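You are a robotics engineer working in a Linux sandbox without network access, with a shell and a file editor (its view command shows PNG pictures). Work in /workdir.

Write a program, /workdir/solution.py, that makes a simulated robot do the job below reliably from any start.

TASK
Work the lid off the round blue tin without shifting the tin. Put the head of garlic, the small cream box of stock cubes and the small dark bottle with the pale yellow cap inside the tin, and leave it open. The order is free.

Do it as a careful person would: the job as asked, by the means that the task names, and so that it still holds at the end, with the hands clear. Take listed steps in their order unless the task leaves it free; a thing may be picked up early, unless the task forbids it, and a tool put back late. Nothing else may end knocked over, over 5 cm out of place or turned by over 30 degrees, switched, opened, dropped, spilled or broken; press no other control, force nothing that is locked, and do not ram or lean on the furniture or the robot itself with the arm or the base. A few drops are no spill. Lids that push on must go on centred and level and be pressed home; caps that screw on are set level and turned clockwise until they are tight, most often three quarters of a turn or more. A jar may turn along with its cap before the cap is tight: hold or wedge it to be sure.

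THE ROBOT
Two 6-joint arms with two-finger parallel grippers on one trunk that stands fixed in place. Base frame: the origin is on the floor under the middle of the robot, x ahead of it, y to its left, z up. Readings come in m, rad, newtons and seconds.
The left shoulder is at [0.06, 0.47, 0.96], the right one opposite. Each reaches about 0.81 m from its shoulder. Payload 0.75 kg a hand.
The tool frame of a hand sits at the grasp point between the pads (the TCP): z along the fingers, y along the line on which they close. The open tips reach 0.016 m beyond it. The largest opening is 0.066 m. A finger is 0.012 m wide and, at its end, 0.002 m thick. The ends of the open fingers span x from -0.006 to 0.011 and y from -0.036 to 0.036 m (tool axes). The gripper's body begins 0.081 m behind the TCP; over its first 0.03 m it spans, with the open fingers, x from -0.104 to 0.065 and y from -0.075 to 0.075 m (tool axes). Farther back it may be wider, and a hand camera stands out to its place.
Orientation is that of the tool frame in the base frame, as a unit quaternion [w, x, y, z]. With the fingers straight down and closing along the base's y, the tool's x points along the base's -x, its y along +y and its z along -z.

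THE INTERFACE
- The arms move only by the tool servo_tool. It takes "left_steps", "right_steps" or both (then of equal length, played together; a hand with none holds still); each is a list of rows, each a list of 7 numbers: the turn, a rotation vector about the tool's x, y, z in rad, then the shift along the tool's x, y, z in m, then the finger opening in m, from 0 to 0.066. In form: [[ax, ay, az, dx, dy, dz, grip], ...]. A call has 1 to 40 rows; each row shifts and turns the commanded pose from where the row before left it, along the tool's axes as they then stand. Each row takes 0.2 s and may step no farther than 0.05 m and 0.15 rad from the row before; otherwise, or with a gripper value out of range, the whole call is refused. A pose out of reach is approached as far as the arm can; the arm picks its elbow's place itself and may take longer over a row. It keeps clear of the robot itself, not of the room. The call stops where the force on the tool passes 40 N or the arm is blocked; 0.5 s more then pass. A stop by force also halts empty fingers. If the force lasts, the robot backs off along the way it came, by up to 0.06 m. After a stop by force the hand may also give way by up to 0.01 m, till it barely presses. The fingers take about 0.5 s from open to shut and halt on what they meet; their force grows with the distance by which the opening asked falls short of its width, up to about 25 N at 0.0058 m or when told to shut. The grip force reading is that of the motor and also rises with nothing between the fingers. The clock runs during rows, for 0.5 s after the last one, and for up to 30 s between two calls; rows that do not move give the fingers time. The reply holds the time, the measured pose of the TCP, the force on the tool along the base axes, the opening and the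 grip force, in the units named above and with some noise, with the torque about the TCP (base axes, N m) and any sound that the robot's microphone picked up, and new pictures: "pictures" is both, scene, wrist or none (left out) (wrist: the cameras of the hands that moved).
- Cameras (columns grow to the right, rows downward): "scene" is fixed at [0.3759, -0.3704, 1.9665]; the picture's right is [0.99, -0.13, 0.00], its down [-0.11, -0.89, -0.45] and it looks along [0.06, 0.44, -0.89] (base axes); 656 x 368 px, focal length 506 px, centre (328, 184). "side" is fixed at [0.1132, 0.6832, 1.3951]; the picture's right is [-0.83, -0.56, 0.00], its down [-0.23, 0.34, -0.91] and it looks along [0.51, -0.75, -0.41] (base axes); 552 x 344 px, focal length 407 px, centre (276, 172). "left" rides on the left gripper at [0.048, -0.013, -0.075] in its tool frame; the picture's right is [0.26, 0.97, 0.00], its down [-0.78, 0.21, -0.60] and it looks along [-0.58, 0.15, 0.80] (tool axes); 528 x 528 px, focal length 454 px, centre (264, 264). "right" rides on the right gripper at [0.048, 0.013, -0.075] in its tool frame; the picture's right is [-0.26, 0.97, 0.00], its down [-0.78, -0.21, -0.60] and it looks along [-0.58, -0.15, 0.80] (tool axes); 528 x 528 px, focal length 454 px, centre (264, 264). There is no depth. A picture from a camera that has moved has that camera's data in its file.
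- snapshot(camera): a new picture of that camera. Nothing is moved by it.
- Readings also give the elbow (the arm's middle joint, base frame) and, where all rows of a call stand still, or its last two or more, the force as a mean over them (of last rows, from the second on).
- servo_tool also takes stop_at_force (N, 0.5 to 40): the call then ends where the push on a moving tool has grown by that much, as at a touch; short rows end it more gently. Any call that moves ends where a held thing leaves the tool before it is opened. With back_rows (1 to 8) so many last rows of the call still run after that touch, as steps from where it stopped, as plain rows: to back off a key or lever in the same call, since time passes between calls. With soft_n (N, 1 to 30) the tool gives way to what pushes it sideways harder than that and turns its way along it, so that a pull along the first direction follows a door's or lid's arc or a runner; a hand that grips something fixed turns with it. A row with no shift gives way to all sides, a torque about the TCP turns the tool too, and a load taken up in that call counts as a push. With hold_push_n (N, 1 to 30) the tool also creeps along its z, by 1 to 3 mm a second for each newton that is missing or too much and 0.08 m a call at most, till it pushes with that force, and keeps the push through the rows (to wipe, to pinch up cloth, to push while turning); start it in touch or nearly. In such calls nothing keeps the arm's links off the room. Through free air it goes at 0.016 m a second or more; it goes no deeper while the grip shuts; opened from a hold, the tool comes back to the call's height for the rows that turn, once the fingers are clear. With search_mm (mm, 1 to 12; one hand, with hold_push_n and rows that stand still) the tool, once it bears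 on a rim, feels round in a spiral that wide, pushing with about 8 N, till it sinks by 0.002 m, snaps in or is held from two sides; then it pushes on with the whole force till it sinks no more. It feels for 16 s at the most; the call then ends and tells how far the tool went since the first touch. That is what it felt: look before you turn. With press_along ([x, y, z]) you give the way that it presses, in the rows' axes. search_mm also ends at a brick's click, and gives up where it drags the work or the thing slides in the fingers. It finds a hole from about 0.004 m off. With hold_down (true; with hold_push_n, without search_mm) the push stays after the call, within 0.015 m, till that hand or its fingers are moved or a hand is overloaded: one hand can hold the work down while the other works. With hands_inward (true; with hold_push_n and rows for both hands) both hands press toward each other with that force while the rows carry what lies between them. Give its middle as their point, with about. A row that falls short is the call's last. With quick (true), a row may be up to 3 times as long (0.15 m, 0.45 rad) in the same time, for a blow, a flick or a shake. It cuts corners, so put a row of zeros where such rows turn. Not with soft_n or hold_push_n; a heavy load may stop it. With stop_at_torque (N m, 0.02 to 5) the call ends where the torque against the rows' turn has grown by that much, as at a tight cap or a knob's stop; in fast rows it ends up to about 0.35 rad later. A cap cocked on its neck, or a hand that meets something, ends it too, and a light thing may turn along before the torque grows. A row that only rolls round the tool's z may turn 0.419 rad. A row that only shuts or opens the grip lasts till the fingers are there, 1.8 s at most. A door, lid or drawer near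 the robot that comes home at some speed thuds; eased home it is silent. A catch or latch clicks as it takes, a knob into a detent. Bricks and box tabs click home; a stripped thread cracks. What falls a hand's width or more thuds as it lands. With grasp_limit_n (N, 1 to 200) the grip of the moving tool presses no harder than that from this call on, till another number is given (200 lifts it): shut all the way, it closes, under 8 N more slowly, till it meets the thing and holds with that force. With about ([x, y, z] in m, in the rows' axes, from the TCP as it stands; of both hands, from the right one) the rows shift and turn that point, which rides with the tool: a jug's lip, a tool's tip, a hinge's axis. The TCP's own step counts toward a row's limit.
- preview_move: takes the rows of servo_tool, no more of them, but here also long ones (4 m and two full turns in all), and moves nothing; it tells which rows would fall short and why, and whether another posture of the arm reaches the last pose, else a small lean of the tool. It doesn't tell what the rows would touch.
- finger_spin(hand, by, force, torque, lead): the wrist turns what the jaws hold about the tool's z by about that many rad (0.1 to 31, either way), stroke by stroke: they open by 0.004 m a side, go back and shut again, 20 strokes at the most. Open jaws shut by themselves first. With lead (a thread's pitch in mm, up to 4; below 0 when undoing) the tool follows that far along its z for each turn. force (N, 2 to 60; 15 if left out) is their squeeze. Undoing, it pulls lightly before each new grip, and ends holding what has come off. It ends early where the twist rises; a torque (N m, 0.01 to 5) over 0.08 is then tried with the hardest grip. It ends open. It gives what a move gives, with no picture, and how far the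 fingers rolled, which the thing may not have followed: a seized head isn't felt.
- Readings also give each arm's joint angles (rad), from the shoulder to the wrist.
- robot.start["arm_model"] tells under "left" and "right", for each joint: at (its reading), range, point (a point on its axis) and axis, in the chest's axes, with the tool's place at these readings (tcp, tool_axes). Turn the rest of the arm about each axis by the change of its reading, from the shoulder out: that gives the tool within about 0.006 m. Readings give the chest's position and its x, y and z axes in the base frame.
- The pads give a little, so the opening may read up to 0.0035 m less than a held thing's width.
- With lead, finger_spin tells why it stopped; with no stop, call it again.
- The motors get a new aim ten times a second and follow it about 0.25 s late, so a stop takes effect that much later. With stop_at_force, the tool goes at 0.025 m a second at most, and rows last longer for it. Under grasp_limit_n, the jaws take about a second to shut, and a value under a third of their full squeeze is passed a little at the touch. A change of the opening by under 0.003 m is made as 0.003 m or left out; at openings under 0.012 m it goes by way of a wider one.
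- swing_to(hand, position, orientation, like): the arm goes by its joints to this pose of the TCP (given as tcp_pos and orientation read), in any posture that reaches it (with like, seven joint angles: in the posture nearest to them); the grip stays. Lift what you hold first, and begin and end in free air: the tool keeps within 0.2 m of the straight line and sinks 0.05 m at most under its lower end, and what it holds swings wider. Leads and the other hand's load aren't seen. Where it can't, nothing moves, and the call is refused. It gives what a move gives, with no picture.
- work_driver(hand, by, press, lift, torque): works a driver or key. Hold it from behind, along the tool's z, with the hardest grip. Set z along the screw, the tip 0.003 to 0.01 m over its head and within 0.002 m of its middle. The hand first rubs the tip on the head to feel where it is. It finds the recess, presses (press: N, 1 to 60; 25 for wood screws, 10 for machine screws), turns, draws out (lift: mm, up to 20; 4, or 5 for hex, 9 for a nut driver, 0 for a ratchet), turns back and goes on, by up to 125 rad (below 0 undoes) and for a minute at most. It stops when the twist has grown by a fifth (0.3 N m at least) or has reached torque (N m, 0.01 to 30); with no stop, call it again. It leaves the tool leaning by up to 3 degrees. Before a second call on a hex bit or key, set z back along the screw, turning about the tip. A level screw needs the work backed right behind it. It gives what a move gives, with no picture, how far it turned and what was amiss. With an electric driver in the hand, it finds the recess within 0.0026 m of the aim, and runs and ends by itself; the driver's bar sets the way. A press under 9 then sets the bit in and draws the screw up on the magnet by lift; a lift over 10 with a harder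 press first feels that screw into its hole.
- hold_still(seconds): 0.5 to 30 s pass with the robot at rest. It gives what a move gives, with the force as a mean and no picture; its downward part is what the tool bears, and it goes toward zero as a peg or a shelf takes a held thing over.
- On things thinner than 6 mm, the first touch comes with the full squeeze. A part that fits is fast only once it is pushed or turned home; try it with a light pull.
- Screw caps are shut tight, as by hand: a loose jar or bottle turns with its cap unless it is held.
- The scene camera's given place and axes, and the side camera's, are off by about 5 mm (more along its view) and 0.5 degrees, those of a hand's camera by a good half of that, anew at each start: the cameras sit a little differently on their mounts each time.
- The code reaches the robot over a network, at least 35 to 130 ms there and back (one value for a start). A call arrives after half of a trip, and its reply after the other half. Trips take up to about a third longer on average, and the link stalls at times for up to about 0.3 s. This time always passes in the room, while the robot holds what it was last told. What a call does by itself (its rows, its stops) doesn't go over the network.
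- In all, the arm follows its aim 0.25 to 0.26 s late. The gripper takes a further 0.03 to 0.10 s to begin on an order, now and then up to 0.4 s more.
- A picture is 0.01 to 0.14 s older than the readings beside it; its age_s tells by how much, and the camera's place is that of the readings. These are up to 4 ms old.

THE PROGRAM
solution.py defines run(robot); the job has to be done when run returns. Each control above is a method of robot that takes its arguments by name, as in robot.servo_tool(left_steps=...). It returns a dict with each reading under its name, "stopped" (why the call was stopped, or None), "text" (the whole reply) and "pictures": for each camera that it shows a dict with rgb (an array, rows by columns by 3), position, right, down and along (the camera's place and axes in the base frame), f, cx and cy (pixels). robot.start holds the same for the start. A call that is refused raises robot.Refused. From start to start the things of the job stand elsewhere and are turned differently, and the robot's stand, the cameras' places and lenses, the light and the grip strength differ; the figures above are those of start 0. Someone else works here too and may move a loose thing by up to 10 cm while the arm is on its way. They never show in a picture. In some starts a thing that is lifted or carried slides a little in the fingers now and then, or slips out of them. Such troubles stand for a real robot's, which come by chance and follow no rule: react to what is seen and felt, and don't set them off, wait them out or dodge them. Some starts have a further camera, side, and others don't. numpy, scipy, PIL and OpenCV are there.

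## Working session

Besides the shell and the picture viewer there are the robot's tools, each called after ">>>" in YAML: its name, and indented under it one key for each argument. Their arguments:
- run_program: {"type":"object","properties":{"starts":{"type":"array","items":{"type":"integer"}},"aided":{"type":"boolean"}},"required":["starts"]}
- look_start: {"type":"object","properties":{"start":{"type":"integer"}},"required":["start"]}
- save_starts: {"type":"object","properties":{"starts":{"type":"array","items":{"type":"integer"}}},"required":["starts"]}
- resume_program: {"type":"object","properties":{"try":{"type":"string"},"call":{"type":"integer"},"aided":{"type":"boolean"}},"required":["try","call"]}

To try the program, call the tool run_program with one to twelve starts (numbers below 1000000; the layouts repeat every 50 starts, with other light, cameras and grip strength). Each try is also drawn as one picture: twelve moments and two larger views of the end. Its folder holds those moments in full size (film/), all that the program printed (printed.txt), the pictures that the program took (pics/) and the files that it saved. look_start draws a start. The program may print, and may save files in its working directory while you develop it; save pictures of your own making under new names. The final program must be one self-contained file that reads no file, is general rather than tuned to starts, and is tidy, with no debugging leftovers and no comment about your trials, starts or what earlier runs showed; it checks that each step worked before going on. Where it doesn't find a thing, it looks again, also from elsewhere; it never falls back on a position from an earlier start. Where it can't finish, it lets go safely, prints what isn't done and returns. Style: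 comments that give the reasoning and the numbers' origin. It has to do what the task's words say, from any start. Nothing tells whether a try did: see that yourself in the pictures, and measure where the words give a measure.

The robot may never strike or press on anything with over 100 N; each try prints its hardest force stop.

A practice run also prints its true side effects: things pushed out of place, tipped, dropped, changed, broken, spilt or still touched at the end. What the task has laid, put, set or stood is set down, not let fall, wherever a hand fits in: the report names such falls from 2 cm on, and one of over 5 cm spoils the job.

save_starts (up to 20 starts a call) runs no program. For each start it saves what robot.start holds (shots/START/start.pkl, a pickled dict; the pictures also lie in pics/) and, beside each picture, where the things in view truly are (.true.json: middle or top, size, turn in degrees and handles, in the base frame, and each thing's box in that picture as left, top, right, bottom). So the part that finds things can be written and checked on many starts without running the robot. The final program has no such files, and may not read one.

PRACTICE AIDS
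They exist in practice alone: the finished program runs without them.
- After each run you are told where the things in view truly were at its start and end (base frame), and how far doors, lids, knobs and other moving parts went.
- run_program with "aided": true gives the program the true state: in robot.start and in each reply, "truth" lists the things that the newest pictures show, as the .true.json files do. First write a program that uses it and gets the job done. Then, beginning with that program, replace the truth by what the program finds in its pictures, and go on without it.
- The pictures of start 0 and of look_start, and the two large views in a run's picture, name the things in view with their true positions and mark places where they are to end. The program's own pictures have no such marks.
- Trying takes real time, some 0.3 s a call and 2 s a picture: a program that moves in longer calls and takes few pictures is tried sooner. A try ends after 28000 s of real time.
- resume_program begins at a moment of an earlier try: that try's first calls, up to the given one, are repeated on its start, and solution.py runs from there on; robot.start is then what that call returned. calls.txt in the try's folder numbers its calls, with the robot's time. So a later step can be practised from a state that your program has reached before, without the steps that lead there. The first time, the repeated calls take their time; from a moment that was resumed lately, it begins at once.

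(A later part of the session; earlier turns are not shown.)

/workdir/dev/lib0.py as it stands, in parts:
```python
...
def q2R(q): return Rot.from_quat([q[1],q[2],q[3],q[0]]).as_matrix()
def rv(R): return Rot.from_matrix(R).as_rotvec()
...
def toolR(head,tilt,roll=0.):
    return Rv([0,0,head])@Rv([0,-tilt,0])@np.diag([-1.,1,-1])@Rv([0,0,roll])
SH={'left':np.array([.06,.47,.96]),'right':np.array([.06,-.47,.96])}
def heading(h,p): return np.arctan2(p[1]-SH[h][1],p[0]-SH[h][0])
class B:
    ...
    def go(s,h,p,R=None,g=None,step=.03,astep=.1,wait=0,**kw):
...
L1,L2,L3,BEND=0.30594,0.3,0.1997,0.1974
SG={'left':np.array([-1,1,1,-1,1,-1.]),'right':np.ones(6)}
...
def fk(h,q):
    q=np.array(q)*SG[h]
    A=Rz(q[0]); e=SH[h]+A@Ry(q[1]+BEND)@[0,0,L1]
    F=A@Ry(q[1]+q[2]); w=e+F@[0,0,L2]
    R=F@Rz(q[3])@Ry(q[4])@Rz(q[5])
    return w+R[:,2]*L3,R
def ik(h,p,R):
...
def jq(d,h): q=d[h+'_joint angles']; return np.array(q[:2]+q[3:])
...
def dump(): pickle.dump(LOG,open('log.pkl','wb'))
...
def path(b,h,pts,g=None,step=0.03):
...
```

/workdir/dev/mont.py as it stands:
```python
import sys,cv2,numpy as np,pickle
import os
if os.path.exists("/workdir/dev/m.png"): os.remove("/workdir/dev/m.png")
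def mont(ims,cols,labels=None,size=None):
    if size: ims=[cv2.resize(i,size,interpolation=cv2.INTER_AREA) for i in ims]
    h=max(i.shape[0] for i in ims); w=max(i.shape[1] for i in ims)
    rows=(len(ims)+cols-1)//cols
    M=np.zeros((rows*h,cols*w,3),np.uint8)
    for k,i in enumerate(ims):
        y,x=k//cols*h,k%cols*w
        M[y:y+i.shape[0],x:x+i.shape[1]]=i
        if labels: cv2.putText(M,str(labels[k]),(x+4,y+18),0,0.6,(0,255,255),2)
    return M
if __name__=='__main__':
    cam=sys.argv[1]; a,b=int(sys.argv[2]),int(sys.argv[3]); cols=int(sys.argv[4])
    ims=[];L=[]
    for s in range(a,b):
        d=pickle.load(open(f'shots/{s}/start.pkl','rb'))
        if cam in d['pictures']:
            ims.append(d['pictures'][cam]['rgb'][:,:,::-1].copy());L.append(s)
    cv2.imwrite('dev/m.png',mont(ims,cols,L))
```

View /workdir/dev/m.png

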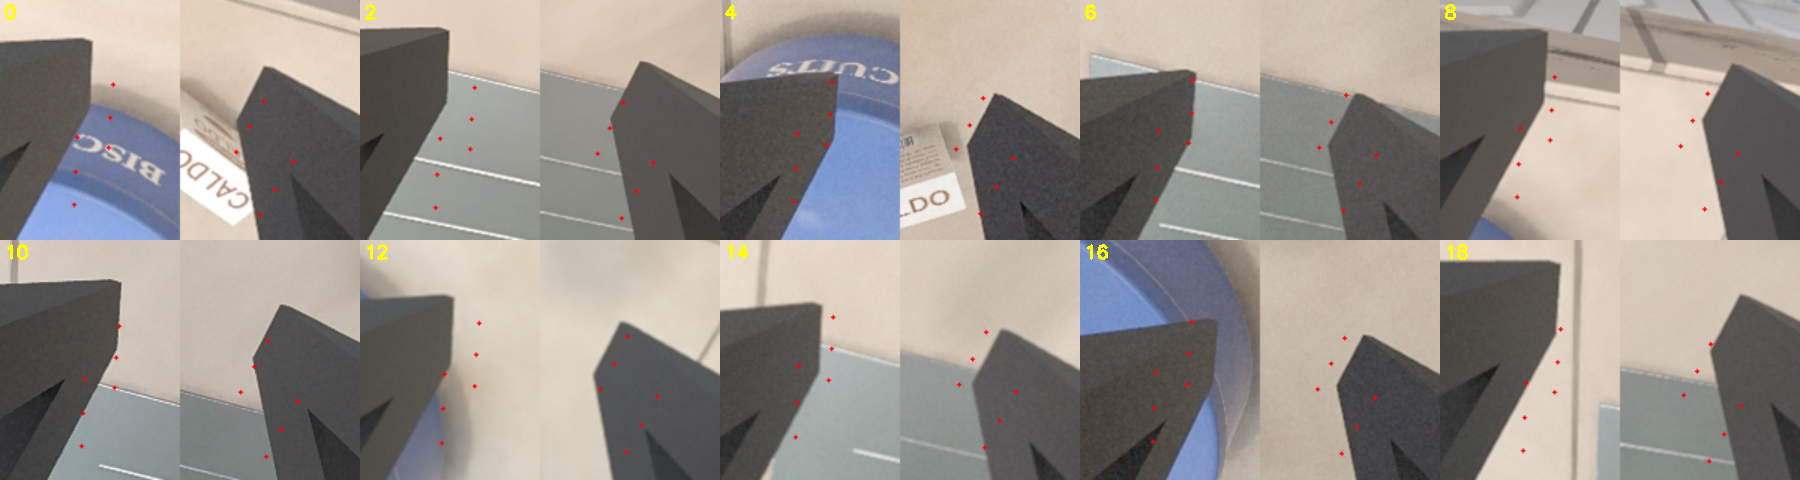

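```bash
cd /workdir; cat > dev/vis.py <<'E'
import numpy as np, cv2
from scipy.spatial.transform import Rotation

def turn(v): return Rotation.from_rotvec(v).as_matrix()
def ramp(x, lo, hi): return np.clip((x - lo) / (hi - lo), 0.0, 1.0)
def blur(x, s): return cv2.GaussianBlur(x, (0, 0), s)

class View:
    def __init__(self, picture):
        self.rgb = picture["rgb"]
        self.eye = np.array(picture["position"], float)
        self.axes = np.array([picture["right"], picture["down"], picture["along"]], float)
        self.f = picture["f"]
        self.centre = np.array([picture["cx"], picture["cy"]]) - 0.5
        logs = np.log(blur(self.rgb.astype(np.float32), 0.8) + 6)
        self.light = logs.mean(axis=2)
        self.red = logs[..., 0] - logs[..., 1]
        self.yellow = logs[..., 1] - logs[..., 2]
        self.free = np.ones(self.light.shape, np.float32)
    def project(self, points):
        local = (np.asarray(points) - self.eye) @ self.axes.T
        return self.centre + self.f * local[..., :2] / np.maximum(local[..., 2:], 1e-3)
    def ray(self, pixel):
        d = (np.asarray(pixel, float) - self.centre) / self.f
        d = d @ self.axes[:2] + self.axes[2]
        return d / np.linalg.norm(d, axis=-1, keepdims=True)
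    def on_level(self, pixel, z):
        d = self.ray(pixel)
        return self.eye + d * (z - self.eye[2]) / np.minimum(d[..., 2:], -1e-3)
    def sample(self, image, pixels):
        px = np.asarray(pixels, np.float32)
        flat = px.reshape(-1, px.shape[-2], 2)
        return cv2.remap(image, flat, None, cv2.INTER_LINEAR).reshape(px.shape[:-1])

def rings(profile, n=48):
    a = np.arange(n) * 2 * np.pi / n
    return np.vstack([np.c_[r * np.cos(a), r * np.sin(a), np.full(n, z)] for r, z in profile])

def along_line(view, pos, rot, corners, spacing=4.0):
    px = view.project(pos + corners @ rot.T)
    length = np.r_[0, np.cumsum(np.linalg.norm(np.diff(px, axis=0), axis=1))]
    at = np.linspace(0, length[-1], int(np.clip(length[-1] / spacing, 24, 240)), endpoint=False) + 0.3
    k = np.clip(np.searchsorted(length, at) - 1, 0, len(px) - 2)
    part = ((at - length[k]) / (length[k + 1] - length[k] + 1e-9))[:, None]
    d = px[k + 1] - px[k]
    d /= np.linalg.norm(d, axis=1, keepdims=True) + 1e-9
    return corners[k] + part * (corners[k + 1] - corners[k]), np.c_[d[:, 1], -d[:, 0]]

def silhouette(body):
    def outline(view, pos, rot):
        px = view.project(pos + body @ rot.T).astype(np.float32)
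        hull = cv2.convexHull(px, returnPoints=False).ravel()
        return along_line(view, pos, rot, body[np.r_[hull, hull[0]]])
    return outline

def find_edges(view, feature, px, normals, reach):
    side = int(np.clip(reach / 3, 2, 5))
    steps = np.arange(-reach - side, reach + side + 1)
    grid = px[:, None] + steps[None, :, None] * normals[:, None]
    kernel = np.r_[np.arange(1, side + 1), 0, -np.arange(side, 0, -1)].astype(np.float32)
    kernel /= kernel[:side].sum()
    drop = cv2.filter2D(view.sample(feature, grid), -1, kernel[None])[:, side:-side]
    free = cv2.erode(view.sample(view.free, grid), np.ones((1, 2 * side + 1)))[:, side:-side] > 0.99
    drop = drop * free
    best = np.argmax(drop * (1 - 0.3 * (steps[side:-side] / reach) ** 2), axis=1)
    i, k = np.arange(len(px)), np.clip(best, 1, 2 * reach - 1)
    a, b, c = drop[i, k - 1], drop[i, k], drop[i, k + 1]
    fine = np.clip(0.5 * (a - c) / np.minimum(a - 2 * b + c, -1e-6), -1, 1)
    return k + fine - reach, drop[i, best], free[:, reach]

def fit(view, feature, outline, pos, rot, spread, reaches, step=0.3, prior=None):
    spread = np.asarray(spread, float)
    pos0, x = np.array(pos if prior is None else prior, float), np.zeros(6)
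    x[:3] = (pos - pos0) / np.maximum(spread[:3], 1e-9)
    pose = lambda x: (pos0 + x[:3] * spread[:3], turn(x[3:] * spread[3:]) @ rot)
    for reach in reaches:
        points, normals = outline(view, *pose(x))
        def across(x):
            p, r = pose(x)
            return (view.project(p + points @ r.T) * normals).sum(axis=1)
        p, r = pose(x)
        offset, strength, seen = find_edges(view, feature, view.project(p + points @ r.T), normals, reach)
        goal, trust = across(x) + offset, ramp(strength, 0.3 * step, step)
        for scale in np.geomspace(reach, max(1.0, reach / 6), 5):
            now = across(x)
            jac = np.stack([(across(x + 1e-3 * e) - now) / 1e-3 for e in np.eye(6)], axis=1)
            miss = goal - now
            w = trust / (1 + (miss / scale) ** 2) ** 2 / (2.0 + scale) ** 2
            x = x + np.linalg.solve(jac.T @ (jac * w[:, None]) + np.eye(6), jac.T @ (w * miss) - x)
    hit = trust * (np.abs(goal - across(x)) < 2.5) * seen
    return (*pose(x), hit.sum() / max(seen.sum(), 1), seen.mean())

def draw(view,im,outline,pos,rot,col=(0,255,0)):
    P,n=outline(view,pos,rot)
    for u in view.project(pos+P@rot.T):
        if np.abs(u).max()<3000: cv2.circle(im,(int(u[0]*16),int(u[1]*16)),12,col,-1,cv2.LINE_AA,4)
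E
cat > dev/t5.py <<'E'
exec(open('dev/lib0.py').read())
from vis import *
from scipy.optimize import least_squares
# C A B D for +y finger
M=np.array([[0.024,0.046,-0.03],[0.007,0.035,0.016],[-0.002,0.035,0.016],[-0.018,0.034,-0.03]])
def fingers(M):
    def o(view,pos,rot):
        a,n=along_line(view,pos,rot,M[::-1].copy(),3); b,m=along_line(view,pos,rot,M*[1,-1,1],3)
        return np.vstack([a,b]),np.vstack([n,m])
    return o
V=[]
for s in range(20):
    d=pickle.load(open(f'shots/{s}/start.pkl','rb'))
    for h in SH:
        V.append((s,h,View(d['pictures'][h]),np.array(d[h+'_tcp_pos']),q2R(d[h+'_orientation'])))
for it in range(5):
    obs=[];offs=[]
    for s,h,v,p,R in V:
        F=1-ramp(v.light,3.9,4.8)
        p2,R2,q,seen=fit(v,F,fingers(M),p,R,[.004]*3+[.004]*3,(40,30,16,8,4))
        offs.append(np.r_[R.T@(p2-p)*1000,q])
        for sg in (1,-1):
            for k in range(3):
                seg=M[k:k+2]*[1,sg,1]
                t=np.linspace(0.15,0.85,12)[:,None]; px=v.project(p2+(seg[0]+t*(seg[1]-seg[0]))@R2.T)
                dd=px[-1]-px[0];dd/=np.linalg.norm(dd); n=-sg*np.array([dd[1],-dd[0]])
                o,st,se=find_edges(v,F,px,np.tile(n,(12,1)),12 if it<3 else 5)
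                m=(st>0.3)&se
                if m.any(): obs.append((len(offs)-1,sg,k,(px+o[:,None]*n)[m]))
    offs=np.array(offs)
    def res(x):
        Mm=x[:12].reshape(4,3); O=x[12:].reshape(-1,3); r=[]
        for i,sg,k,px in obs:
            s,h,v,p,R=V[i]
            a,b=v.project(p+(Mm[k:k+2]*[1,sg,1]+O[i])@R.T); dd=(b-a)/np.linalg.norm(b-a)
            r.append((px-a)@[dd[1],-dd[0]])
        return np.concatenate(r+[O.ravel()/0.003*.5,O.mean(0)/0.0001,(Mm[[0,3],2]+0.03)/1e-4])
    r=least_squares(res,np.r_[M.ravel(),offs[:,:3].ravel()/1000],loss='soft_l1',x_scale=0.001,max_nfev=8)
    M=r.x[:12].reshape(4,3); print(M*1000,offs.mean(0),offs.std(0),np.median(np.abs(r.fun)))
print(np.round(offs,1)[:12])
E
time python3 dev/t5.py
```

```text
[[ 20.9611  46.2469 -30.6982]
 [  8.2324  33.3271  17.3254]
 [ -1.4533  33.1871  16.5969]
 [-17.2866  36.993  -30.0887]] [ 0.5463 -0.1808 -1.1252  0.2455] [2.2412 1.5372 1.1716 0.0246] 0.7926813202409406
[[ 17.3236  57.0511 -30.3572]
 [  9.3896  33.0736  15.3449]
 [ -0.6114  32.8174  14.7709]
 [-17.0007  37.3184 -29.999 ]] [ 0.5733 -0.2509 -1.2762  0.9747] [2.4795 1.6639 2.158  0.0229] 0.29425518902261166
[[ 17.1362  56.8197 -29.774 ]
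 [  9.3406  33.1162  14.9502]
 [ -0.6888  32.8959  14.4913]
 [-16.924   37.345  -30.0011]] [ 0.0487 -0.2563 -0.3059  0.9805] [2.5204 1.6603 2.1308 0.0196] 0.2759857007570905
[[ 18.8507  52.2399 -30.07  ]
 [ 12.2801  30.6238   9.1598]
 [  2.9809  30.4369   8.7839]
 [-11.1715  34.3118 -29.9993]] [ 0.0146 -0.2565  0.2098  0.9802] [2.5258 1.658  2.1332 0.0209] 0.27451214149086206
[[ 18.7457  51.7057 -30.0002]
 [ 12.0769  30.7837   8.7922]
 [  2.764   30.5823   8.3759]
 [-11.2467  34.415  -29.9999]] [-0.0023 -0.2234 -0.7854  0.9802] [2.35   1.9489 1.9667 0.0204] 0.265271698597606
[[ 1.7 -3.4 -0.9  1. ]
 [-2.2  2.   0.1  0.9]
 [-0.6 -3.3 -1.6  1. ]
 [-3.   0.6 -0.7  0.9]
 [ 4.3 -3.3 -3.3  1. ]
 [-2.5  0.9  0.5  1. ]
 [-3.   2.4  0.1  1. ]
 [-3.1  2.9  2.4  1. ]
 [-2.1 -0.1 -0.7  1. ]
 [ 0.6 -1.7 -1.2  0.9]
 [ 1.2 -2.4 -1.7  1. ]
 [-1.7  1.2  3.5  1. ]]
real	0m17.841s
user	0m20.073s
sys	0m0.278s
```

```bash
cd /workdir; cat >> dev/vis.py <<'E'

FINGER = np.array([[0.0168, 0.0572, -0.030], [0.0088, 0.0333, 0.016], [-0.0014, 0.0333, 0.016], [-0.0175, 0.0377, -0.030]])
def finger_outline(view, pos, rot):
    a, n = along_line(view, pos, rot, FINGER[::-1], 3)
    b, m = along_line(view, pos, rot, FINGER * [1, -1, 1], 3)
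    return np.vstack([a, b]), np.vstack([n, m])
def mask_fingers(view, pos, rot, width):
    body = np.vstack([FINGER, [[0.026, 0.06, -0.05], [0.026, 0.039, -0.05], [-0.03, 0.039, -0.058], [-0.03, 0.06, -0.058]]])
    body[:, 1] += (width - 0.066) / 2
    for s in (1, -1):
        px = view.project(pos + (body * [1, s, 1]) @ rot.T)
        hull = cv2.convexHull(np.clip(px, -4000, 4000).astype(np.int32))
        cv2.fillConvexPoly(view.free, hull, 0)
        cv2.polylines(view.free, [hull], True, 0, 5)
E
cat > dev/data.py <<'E'
exec(open('/workdir/dev/lib0.py').read())
from vis import *
from mont import mont
RUNS=['006_start0','006_start1','006_start2']+[f'007_start{s}' for s in (5,8,11,14,17,18)]
def load(r):
    L=pickle.load(open(f'runs/{r}/log.pkl','rb')); off={}
    for e in L:
        h=e['cam']; v=e['v']=View(e['pic'])
        e['T']={o['name']:o for o in e['truth']}
        if h in SH:
            p=e['p']=np.array(e['last'][h+'_tcp_pos']); R=e['R']=q2R(e['last'][h+'_orientation']); e['q']=jq(e['last'],h)
            if h not in off:
                p2,R2,q,_=fit(v,1-ramp(v.light,3.9,4.8),finger_outline,p,R,[.004]*3+[0]*3,(40,30,16,8,4)); off[h]=R.T@(p2-p)
            v.eye=v.eye-R@off[h]
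            mask_fingers(v,p,R,e['last'][h+'_width'])
    return L
E
cat > dev/t6.py <<'E'
from data import *
TIN=silhouette(rings([(0.098,-0.085),(0.101,-0.014),(0.101,0.001)],96))
out=[];lab=[];ALL={}
for r in RUNS:
    L=load(r)
    for i,e in enumerate(L):
        if e['tag'] not in('tin far','knob look'): continue
        v=e['v']; c=np.r_[e['T']['biscuit tin']['centre'][:2],0.995]
        F=ramp(-v.yellow,0.0,0.4)
        p,R,q,seen=fit(v,F,TIN,c,np.eye(3),[.03]*3+[.06,.06,0],(70,50,30,16,8,4,4))
        ALL.setdefault((r,e['cam']),[]).append((e['q'],e['p'],e['R'],c,p,R[:,2],q,seen))
        if r in RUNS[1:4]:
            print(r,e['cam'],i,'off',np.round((p-c)*1000,1),'tilt',np.round(np.degrees(rv(R))[:2],1),f'{q:.2f} {seen:.2f}',e['q'])
        if r==RUNS[2]:
            im=v.rgb[:,:,::-1].copy(); im[v.free<1]//=2; draw(v,im,TIN,p,R); out.append(im); lab.append(i)
pickle.dump(ALL,open('dev/tinfits.pkl','wb'))
cv2.imwrite('dev/m.png',mont(out,5,lab,(380,380)))
E
time python3 dev/t6.py
```

```text
006_start1 left 3 off [ -3.2 -15.6   9. ] tilt [-3.9  0.3] 0.80 0.75 [0.791 0.164 1.052 0.003 1.742 0.   ]
006_start1 left 4 off [-2.2 -7.9 15.5] tilt [-4.6  0. ] 0.67 0.66 [ 0.798 -0.298  1.918  0.002  0.929  0.002]
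006_start1 left 5 off [ 41.4 -22.8 -18.3] tilt [-2.7  6.4] 0.51 0.88 [ 1.103  0.117  1.229 -0.269  1.569  0.869]
006_start1 left 6 off [  1.3 -12.2  15.2] tilt [-4.  -0.7] 0.76 0.80 [ 0.492  0.119  1.23   0.274  1.566 -0.873]
006_start1 left 7 off [ -5.9 -11.2   9.5] tilt [-3.6 -0.5] 0.93 0.39 [ 0.792  0.204  1.197  0.009  1.468 -0.007]
006_start1 right 16 off [ 2.7 -5.  -8.5] tilt [-2.8 -1.9] 0.92 0.53 [ 0.967  0.536  0.534 -0.014  1.642 -0.003]
006_start1 right 17 off [-2.1  1.8 -9.6] tilt [-3.3 -2.7] 0.77 0.64 [ 0.967  0.136  1.464 -0.012  0.97   0.003]
006_start1 right 18 off [ -3.7  -3.9 -10.7] tilt [-1.9 -2. ] 0.93 0.53 [ 0.74   0.588  0.539  0.25   1.644 -0.775]
006_start1 right 19 off [ 7.3 -2.1 -3.3] tilt [-3.6 -1.8] 0.82 0.64 [ 1.208  0.585  0.546 -0.281  1.639  0.782]
006_start2 left 3 off [ -1.  -11.2   5.8] tilt [-2.1 -0.6] 1.00 0.42 [ 1.002  0.583  0.504 -0.017  1.492  0.   ]
006_start2 left 4 off [-1.8 -7.3  8.5] tilt [-2.1 -0.6] 0.72 0.66 [ 1.005  0.255  1.306 -0.023  1.016  0.01 ]
006_start2 left 5 off [ -2.  -10.6   3.1] tilt [-1.5 -0.3] 0.81 0.53 [ 1.229  0.607  0.562 -0.29   1.477  0.81 ]
006_start2 left 6 off [  0.5 -11.5   6.4] tilt [-2.  -0.3] 0.85 0.42 [ 0.777  0.614  0.538  0.265  1.484 -0.812]
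006_start2 left 7 off [ 14.6 -17.6   8.3] tilt [-1.3  0.3] 0.53 0.41 [ 0.998  0.337  1.454 -0.019  0.524  0.005]
006_start2 right 16 off [9.6 4.4 0.1] tilt [-1.4 -2.7] 0.91 0.88 [0.738 0.065 1.187 0.005 1.717 0.   ]
006_start2 right 17 off [3.  6.7 4.4] tilt [-1.4 -3.4] 0.80 0.68 [ 0.747 -0.389  1.988  0.     0.949  0.005]
006_start2 right 18 off [ 5.7  0.5 -8.1] tilt [-1.7 -2.6] 0.88 0.68 [ 0.415  0.026  1.344  0.284  1.553 -0.902]
006_start2 right 19 off [32.1  3.1 -2.4] tilt [ 3.1 -2.4] 0.56 0.87 [ 1.068  0.021  1.347 -0.274  1.552  0.894]
007_start5 left 3 off [-12.6  -4.   -3.4] tilt [-0.8  1.3] 0.94 0.49 [ 0.963  0.536  0.515 -0.012  1.703  0.007]
007_start5 left 4 off [-5.7  0.2 -2.6] tilt [-1.1  1.3] 0.70 0.60 [ 0.965  0.101  1.496 -0.019  0.976  0.014]
007_start5 left 5 off [ -8.3  -3.  -12.4] tilt [1.1 1.8] 0.87 0.57 [ 1.199  0.567  0.571 -0.276  1.663  0.777]
007_start5 left 6 off [-13.5  -2.7   7.9] tilt [-2.5  0.9] 0.81 0.55 [ 0.723  0.571  0.55   0.26   1.677 -0.775]
007_start5 left 7 off [ 4.6  2.9 -1.4] tilt [-0.6  1.6] 0.70 0.34 [ 0.956  0.291  1.389 -0.007  0.817 -0.002]
007_start5 right 16 off [-7.8  7.9 -0.2] tilt [1.9 1.6] 0.85 0.69 [0.812 0.187 1.014 0.002 1.763 0.009]
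007_start5 right 17 off [-1.2  4.   1. ] tilt [2. 1.] 0.74 0.60 [ 0.806 -0.267  1.887  0.01   0.93  -0.01 ]
007_start5 right 18 off [-4.2  6.8  7.6] tilt [2.1 0.8] 0.88 0.68 [ 0.51   0.147  1.19   0.276  1.574 -0.864]
007_start5 right 19 off [-7.1  5.4 -8. ] tilt [1.3 1.3] 0.86 0.59 [ 1.11   0.154  1.173 -0.274  1.588  0.866]
real	0m3.483s
user	0m3.297s
sys	0m0.336s
```

View /workdir/dev/m.png

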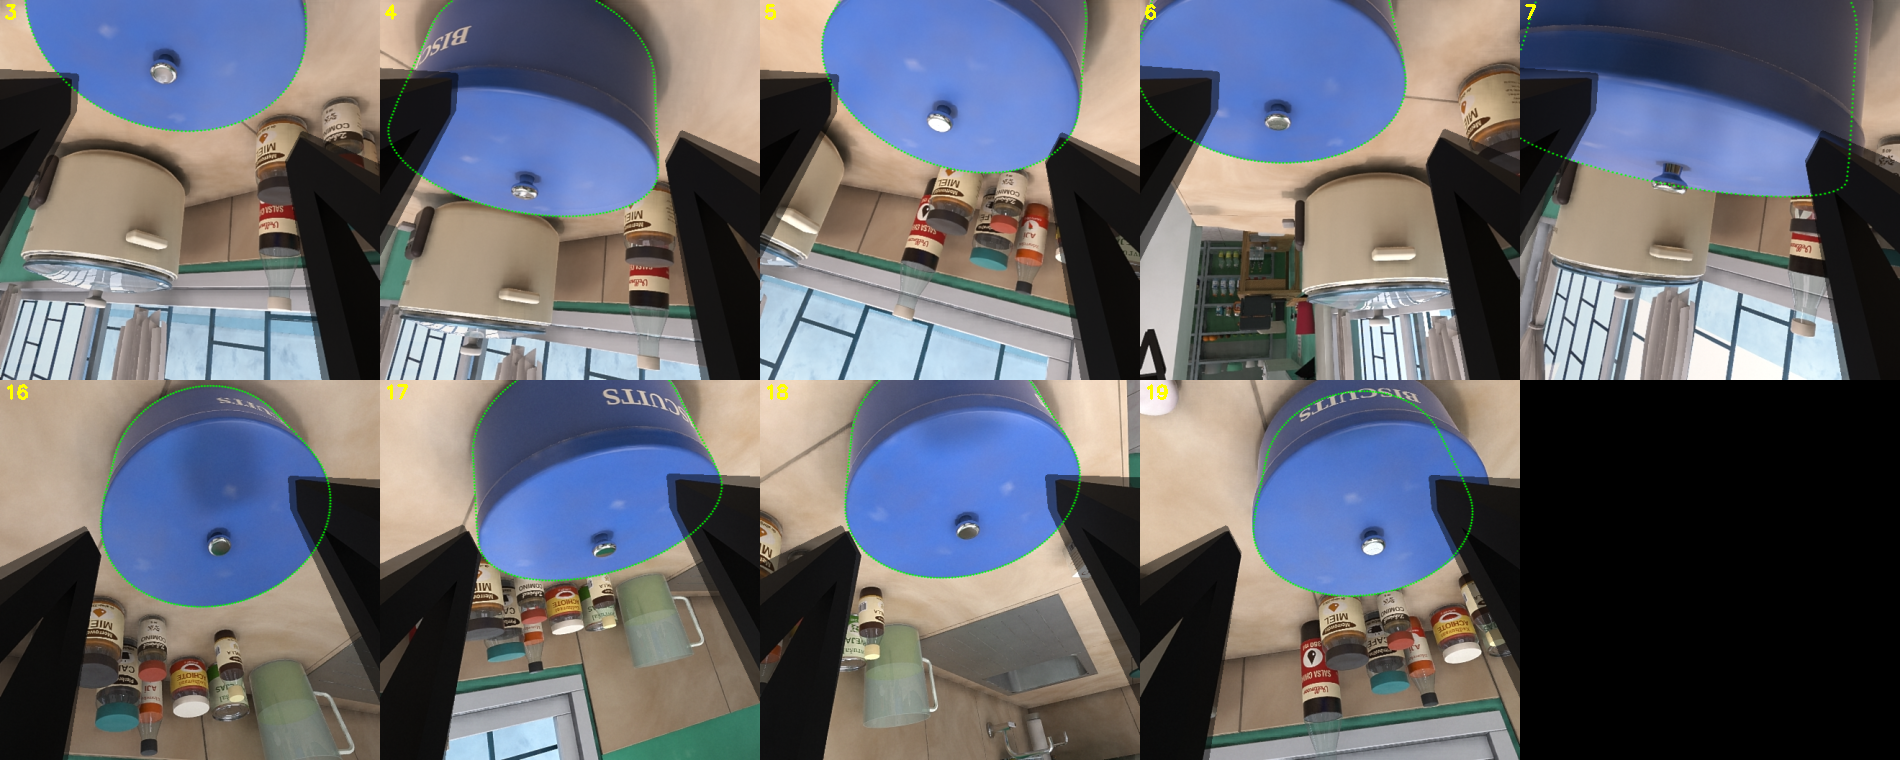

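```bash
cd /workdir; cat >> dev/vis.py <<'E'
def blue_patch(view):
    blue = ramp(-view.yellow, 0.0, 0.4)
    n, label, stats, _ = cv2.connectedComponentsWithStats(cv2.morphologyEx(((blue > 0.7) & (view.free > 0)).astype(np.uint8), cv2.MORPH_OPEN, np.ones((3, 3))))
    k = 1 + np.argmax(stats[1:, 4])
    filled = np.zeros(blue.shape, np.uint8)
    cv2.fillConvexPoly(filled, cv2.convexHull(cv2.findNonZero((label == k).astype(np.uint8))), 1)
    return np.maximum(blue * cv2.dilate(filled, np.ones((9, 9))), cv2.erode(filled, np.ones((5, 5)))).astype(np.float32)
E
sed -i 's/F=ramp(-v.yellow,0.0,0.4)/F=blue_patch(v)/; s/if r in RUNS\[1:4\]/if 0/' dev/t6.py; python3 dev/t6.py
cat > dev/t7.py <<'E'
from data import *
from scipy.optimize import least_squares
ALL=pickle.load(open('dev/tinfits.pkl','rb'))
def grav(h,q):
    q=q*SG[h]; a=q[1]+BEND; b=q[1]+q[2]; p,R=fk(h,q*SG[h]); hd=np.array([np.cos(q[0]),np.sin(q[0]),0]); t=R[:,2]@hd
    t5=0.8*0.1*t; t3=t5+0.3*np.sin(b)*(0.8+0.6*.5); t2=t3+0.3*np.sin(a)*(1.4+0.4)
    return np.array([0,t2,t3,0,t5,0])*9.81
for (r,h),F in ALL.items():
    F=[f for f in F if f[6]>0.7 and f[7]>0.38]
    def res(x):
        o=[]
        for q,p,R,c,pc,n,_,_ in F:
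            p0,R0=fk(h,q); pt,Rt=fk(h,q+x[:6]*SG[h]); D=Rt@R0.T
            o+=list((pt+D@(pc-p)+(p-p0)-c)/0.002)+list((D@n)[:2]/0.008)
        return np.r_[o,x[:6]/0.04]
    s=least_squares(res,np.zeros(6)); rr=s.fun[:-6].reshape(-1,5)
    print(r,h,len(F),'dq deg',np.round(np.degrees(s.x),1),'rms mm',np.round(np.sqrt((rr[:,:3]**2).mean(0))*2,1),'deg',np.round(np.sqrt((rr[:,3:]**2).mean(0))*.46,2))
E
python3 dev/t7.py
```

```text
006_start0 left 2 dq deg [ 0.1 -0.  -0.6 -0.4 -0.3 -0.2] rms mm [0.7 0.4 0.1] deg [0.05 0.06]
006_start0 right 4 dq deg [ 0.9 -2.1  3.  -0.8 -2.7 -2.8] rms mm [3.  3.  3.2] deg [0.43 0.37]
006_start1 left 1 dq deg [ 0.1  1.6 -1.4  2.1  2.3  0.4] rms mm [0.6 0.6 0.7] deg [0.21 0.33]
006_start1 right 3 dq deg [-0.  -0.8  0.5  1.2 -0.8  4.6] rms mm [2.3 2.1 0.7] deg [0.01 0.31]
006_start2 left 3 dq deg [ 0.3  0.2 -0.5  0.6  1.9  0.4] rms mm [0.9 1.3 0.4] deg [0.26 0.29]
006_start2 right 1 dq deg [-1.5 -2.2  1.1  1.7  1.6 -0.2] rms mm [0.3 0.5 0. ] deg [0.02 0.19]
007_start5 left 3 dq deg [-1.4  1.1 -2.1  3.7  0.8 -4. ] rms mm [0.6 1.1 1.5] deg [0.34 0.41]
007_start5 right 2 dq deg [-0.1 -1.   0.8 -2.   0.  -3.3] rms mm [0.5 2.5 0.3] deg [0.62 0.56]
007_start8 left 3 dq deg [ 0.   0.6 -1.2  0.9  2.4  2.8] rms mm [0.5 0.6 0.8] deg [0.38 0.29]
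007_start8 right 3 dq deg [-1.4 -0.1 -0.7  3.7  1.8  1.3] rms mm [0.6 1.1 0.4] deg [0.18 0.19]
007_start11 left 2 dq deg [-1.4  0.3 -0.9  2.6 -1.2  0.8] rms mm [0.8 0.1 0.2] deg [0.13 0.11]
007_start11 right 0 dq deg [0. 0. 0. 0. 0. 0.] rms mm [nan nan nan] deg [nan nan]
007_start14 left 1 dq deg [ 1.4 -0.4 -0.1  0.9  1.9  1.3] rms mm [0.3 0.2 0.5] deg [0.17 0.2 ]
007_start14 right 3 dq deg [-1.  -1.4  0.8  1.2  1.5 -1.5] rms mm [2.8 6.1 1.2] deg [1.06 0.65]
007_start17 left 2 dq deg [-1.   0.2 -1.5  2.   0.   0.6] rms mm [0.6 0.8 1. ] deg [0.17 0.18]
007_start17 right 4 dq deg [ 1.  -0.1 -0.1 -2.   0.1  3.1] rms mm [1.6 1.5 0.8] deg [0.34 0.36]
007_start18 left 3 dq deg [ 0.4  0.1 -1.3 -1.4  1.1  3. ] rms mm [0.5 2.5 0.6] deg [0.34 0.16]
007_start18 right 2 dq deg [-0.1  1.3 -2.  -2.9  3.2 -0.9] rms mm [1.2 0.8 1.6] deg [0.47 0.56]/workdir/dev/t7.py:17: RuntimeWarning: Mean of empty slice.
  print(r,h,len(F),'dq deg',np.round(np.degrees(s.x),1),'rms mm',np.round(np.sqrt((rr[:,:3]**2).mean(0))*2,1),'deg',np.round(np.sqrt((rr[:,3:]**2).mean(0))*.46,2))
numpy/_core/_methods.py:136: RuntimeWarning: invalid value encountered in divide
  ret = um.true_divide(
```

```bash
cd /workdir; cat > dev/t8.py <<'E'
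from data import *
TIN=silhouette(rings([(0.098,-0.085),(0.101,-0.014),(0.101,0.001)],96))
out=[]
for r,i in (('007_start11',17),('007_start11',16),('006_start1',4)):
    L=load(r); e=L[i]
    v=e['v']; c=np.r_[e['T']['biscuit tin']['centre'][:2],0.995]
    F=blue_patch(v)
    p,R,q,seen=fit(v,F,TIN,c,np.eye(3),[.03]*3+[.06,.06,0],(70,50,30,16,8,4,4))
    print(q,seen)
    im=v.rgb[:,:,::-1].copy(); draw(v,im,TIN,p,R)
    out.append(np.vstack([im[:330],cv2.cvtColor((F*255).astype(np.uint8),cv2.COLOR_GRAY2BGR)[:330]]))
cv2.imwrite('dev/m.png',cv2.resize(np.hstack(out),None,fx=1.25,fy=1.25))
E
python3 dev/t8.py
```

```text
0.67054542092716 0.7083333333333334
0.6635903930664062 0.8547008547008547
0.6381579554358194 0.7166666666666667
```

View /workdir/dev/m.png

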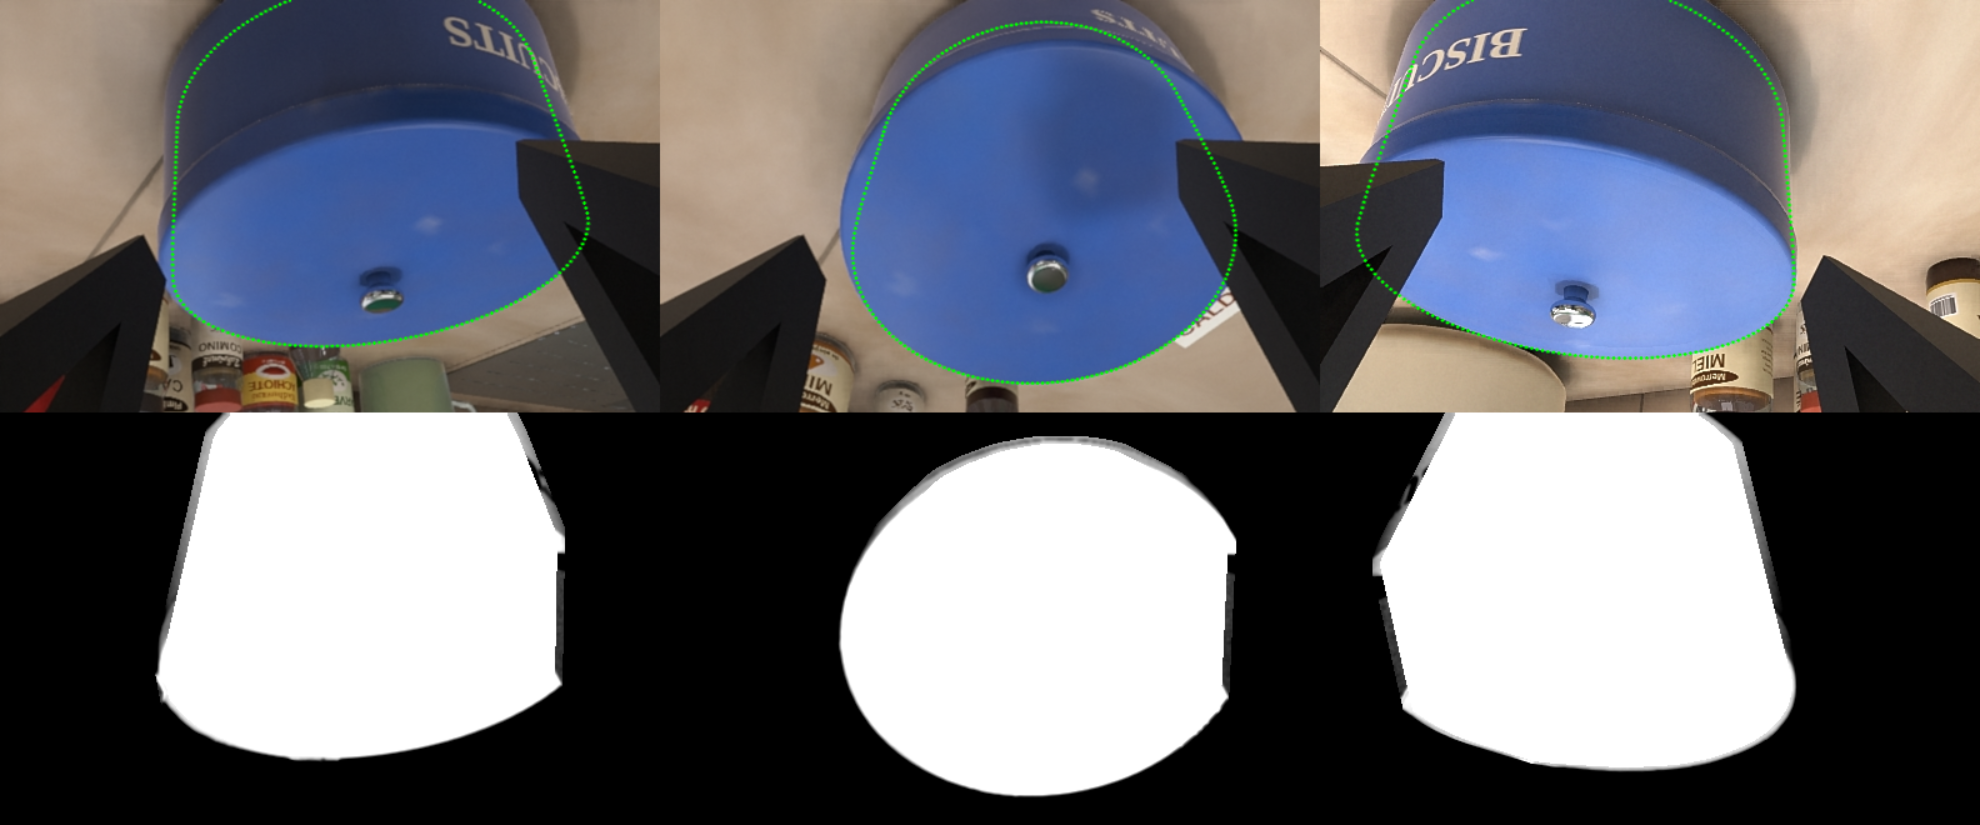

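```bash
cd /workdir; cat dev/lib0.py > solution.py; cat >> solution.py <<'E'
def run(robot):
    b=B(robot); b.show=lambda h:None
    park={'left':np.array([0.27,0.52,1.17]),'right':np.array([0.27,-0.52,1.17])}
    for h in SH: path(b,h,[(park[h],toolR(heading(h,park[h]),0))])
    D=[]
    for h in SH:
        s=1 if h=='left' else -1
        for dist,z,t in ((0.36,1.08,15),(0.5,1.08,20),(0.6,1.08,40),(0.70,1.10,60)):
            a=-s*1.0
            p=SH[h]+[dist*np.cos(a),dist*np.sin(a),0]; p[2]=z
            R=toolR(a,np.radians(t)); path(b,h,[(p,R)])
            q0=ik(h,*b.cmd[h])
            for sg in (1,-1,1,-1):
                for k in (0.0,0.5,1.0):
                    q=q0+sg*k*np.array([.03,.03,.04,.04,.04,.04])*SG[h]*[1,1,-1,1,1,1]
                    b.go(h,*fk(h,q),step=0.01)
                D.append((h,dist,sg,q,jq(b.last,h)))
        path(b,h,[(park[h],toolR(heading(h,park[h]),0))])
    pickle.dump(D,open('lag.pkl','wb'))
E
```

```text
(no output)
```

>>> run_program:
  starts: [1,8,17]
  aided: true

```text
start 1: the program ran to its end; ended at 123 s after 108 calls; force stops 0; side effects: none; picture: runs/008_start1/film.png
truly, at the start (base frame, m): biscuit tin middle [0.44, 0.08, 0.952], turned -90.0 degrees; bottle of vanilla essence middle [0.662, 0.217, 0.965], turned -179.0 degrees; head of garlic middle [0.357, -0.103, 0.933], turned 124.0 degrees; box of stock cubes middle [0.425, 0.311, 0.935], turned 15.0 degrees; lid middle [0.44, 0.08, 0.998], turned -90.0 degrees; rice cooker lever middle [0.483, -0.312, 0.974], slid to -0.0 (shut 0.0, open 0.016); rice cooker lid middle [0.64, -0.29, 1.135], turned -90.0 degrees; rice cooker pot middle [0.64, -0.29, 1.033], turned -90.0 degrees; rice cooker middle [0.634, -0.291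, 1.005], turned -82.0 degrees
truly, at the end (base frame, m): biscuit tin middle [0.44, 0.08, 0.952], turned -90.0 degrees; bottle of vanilla essence middle [0.662, 0.217, 0.965], turned -179.0 degrees; head of garlic middle [0.357, -0.103, 0.933], turned 124.0 degrees; box of stock cubes middle [0.425, 0.311, 0.935], turned 15.0 degrees; rice cooker lever middle [0.483, -0.312, 0.974], slid to -0.0 (shut 0.0, open 0.016); rice cooker lid middle [0.64, -0.29, 1.135], turned -90.0 degrees
truly, parts that move: rice cooker lever slides from 0 (shut) to 16 (open) mm: -0 at the start, -0 to -0 on the way, -0 at the end; third counter drawer slides from 0 (shut) to 370 (open) mm: 0 at the start, 0 to 0 on the way, 0 at the end; fourth counter drawer slides from 0 (shut) to 370 (open) mm: 0 at the start, 0 to 0 on the way, 0 at the end

start 8: the program ran to its end; ended at 128 s after 108 calls; force stops 0; side effects: none; picture: runs/008_start8/film.png
truly, at the start (base frame, m): biscuit tin middle [0.54, -0.02, 0.952], turned -90.0 degrees; bottle of vanilla essence middle [0.724, 0.185, 0.965], turned -46.0 degrees; head of garlic middle [0.517, -0.21, 0.933], turned -176.0 degrees; box of stock cubes middle [0.583, 0.179, 0.935], turned 124.0 degrees; lid middle [0.54, -0.02, 0.998], turned -90.0 degrees
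truly, at the end (base frame, m): biscuit tin middle [0.54, -0.02, 0.952], turned -90.0 degrees; bottle of vanilla essence middle [0.724, 0.185, 0.965], turned -46.0 degrees; head of garlic middle [0.517, -0.21, 0.933], turned -176.0 degrees; box of stock cubes middle [0.583, 0.179, 0.935], turned 124.0 degrees; rice cooker lever middle [0.583, -0.412, 0.974], slid to -0.0 (shut 0.0, open 0.016)
truly, parts that move: rice cooker lever slides from 0 (shut) to 16 (open) mm: -0 at the start, -0 to -0 on the way, -0 at the end; second counter drawer slides from 0 (shut) to 370 (open) mm: 0 at the start, 0 to 0 on the way, 0 at the end; third counter drawer slides from 0 (shut) to 370 (open) mm: 0 at the start, 0 to 0 on the way, 0 at the end

start 17: the program ran to its end; ended at 132 s after 108 calls; force stops 0; side effects: none; picture: runs/008_start17/film.png
truly, at the start (base frame, m): biscuit tin middle [0.44, -0.02, 0.952], turned -90.0 degrees; bottle of vanilla essence middle [0.61, 0.023, 0.965], turned 176.0 degrees; head of garlic middle [0.466, -0.165, 0.933], turned -116.0 degrees; box of stock cubes middle [0.531, 0.217, 0.935], turned -1.0 degrees; lid middle [0.44, -0.02, 0.998], turned -90.0 degrees
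truly, at the end (base frame, m): biscuit tin middle [0.44, -0.02, 0.952], turned -90.0 degrees; bottle of vanilla essence middle [0.61, 0.023, 0.965], turned 176.0 degrees; head of garlic middle [0.466, -0.165, 0.933], turned -116.0 degrees; box of stock cubes middle [0.531, 0.217, 0.935], turned -1.0 degrees; rice cooker lid middle [0.64, -0.39, 1.135], turned -90.0 degrees; rice cooker middle [0.634, -0.391, 1.005], turned -82.0 degrees
truly, parts that move: fourth counter drawer slides from 0 (shut) to 370 (open) mm: 0 at the start, 0 to 0 on the way, 0 at the end
```

```bash
cd /workdir; cat > dev/t9.py <<'E'
exec(open('dev/lib0.py').read())
for s in (1,8,17):
    D=pickle.load(open(f'runs/008_start{s}/lag.pkl','rb'))
    for i in range(0,len(D),4):
        h=D[i][0]; l=np.array([(d[4]-d[3])*SG[h]*1000 for d in D[i:i+4]])
        up=l[[0,2]].mean(0);dn=l[[1,3]].mean(0)
        print(s,h[0],D[i][1],'mid',np.round((up+dn)/2).astype(int),'half',np.round((dn-up)/2*[1,1,-1,1,1,1]).astype(int),'rep',np.round(np.abs(l[0]-l[2])).astype(int))
E
python3 dev/t9.py
```

```text
1 l 0.36 mid [ 0  5  0  2  0 -3] half [ 4 16 10  3  7  3] rep [0 2 0 3 5 2]
1 l 0.5 mid [ 0 14 -5  3  4 -1] half [ 3 19  7  4  4  4] rep [2 0 0 5 4 5]
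1 l 0.6 mid [-1 14  2  4 -1 -4] half [ 2 20  7  4  5  2] rep [2 2 3 9 4 8]
1 l 0.7 mid [-1 23 -9  2  7 -2] half [ 3 22  5  5  3  3] rep [ 0  5 10  5  8  4]
1 r 0.36 mid [  8  15  -1 -13   5   7] half [ 4 17 12  3  8  2] rep [6 2 7 3 2 7]
1 r 0.5 mid [  3  23  -4 -11   6   3] half [ 3 18  7  3  4  5] rep [3 2 2 6 0 9]
1 r 0.6 mid [  2  26  -6 -12  11   2] half [ 3 21  8  4  5  3] rep [3 0 0 1 4 7]
1 r 0.7 mid [  1  31 -10 -12  14   0] half [ 2 25 11  5  7  2] rep [ 2  5 14  0  1  0]
8 l 0.36 mid [ 0  5 -2  0  5  0] half [ 6 16  8  2  4 10] rep [2 6 7 3 3 1]
8 l 0.5 mid [ 2 11  1 -3  3  0] half [ 2 19  8  3  5  5] rep [3 4 5 7 5 5]
8 l 0.6 mid [ 0 14 -2  1  6 -2] half [ 2 21 10  4  7  4] rep [4 0 2 5 0 6]
8 l 0.7 mid [ 1 19 -5 -1  9  0] half [ 2 24  9  6  7  2] rep [3 3 0 6 0 3]
8 r 0.36 mid [-1  0  3 -1  2  0] half [ 1 16  9  8  5  2] rep [ 6  2  0  5  0 14]
8 r 0.5 mid [-1 10  1 -2  1  3] half [ 2 22 13  5  9  3] rep [2 3 9 0 7 0]
8 r 0.6 mid [-2 12  0  0  7  0] half [ 2 21 11  2  7  2] rep [ 3  5 14  3  7  3]
8 r 0.7 mid [ 0 16  0 -3  3  3] half [ 3 21  6  4  3  3] rep [2 3 4 0 0 7]
17 l 0.36 mid [-6 15  0 13  4 -5] half [ 4 15 10  5  5  4] rep [4 1 0 2 0 3]
17 l 0.5 mid [-3 23 -3 12  5  0] half [ 2 18  8  5  3  3] rep [2 2 0 5 0 1]
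17 l 0.6 mid [-3 27 -4 13  7 -2] half [ 2 22 10  5  4  1] rep [ 2  5 10  2 11  1]
17 l 0.7 mid [-2 31 -8 14 11 -2] half [ 2 23  8  4  3  1] rep [0 1 3 3 2 0]
17 r 0.36 mid [-3  0  2  3  1 -4] half [ 2 14  8  6  4  5] rep [0 0 2 0 4 1]
17 r 0.5 mid [-3 11 -2  2  4 -1] half [ 2 19 10  4  6  4] rep [5 4 7 5 7 4]
17 r 0.6 mid [-3 14 -2  4  6 -2] half [ 2 19  4  5  0  3] rep [1 0 0 3 0 4]
17 r 0.7 mid [-3 19 -5  4  7 -5] half [ 2 21  5  7  4  2] rep [ 0  6 11  1 10  0]
```

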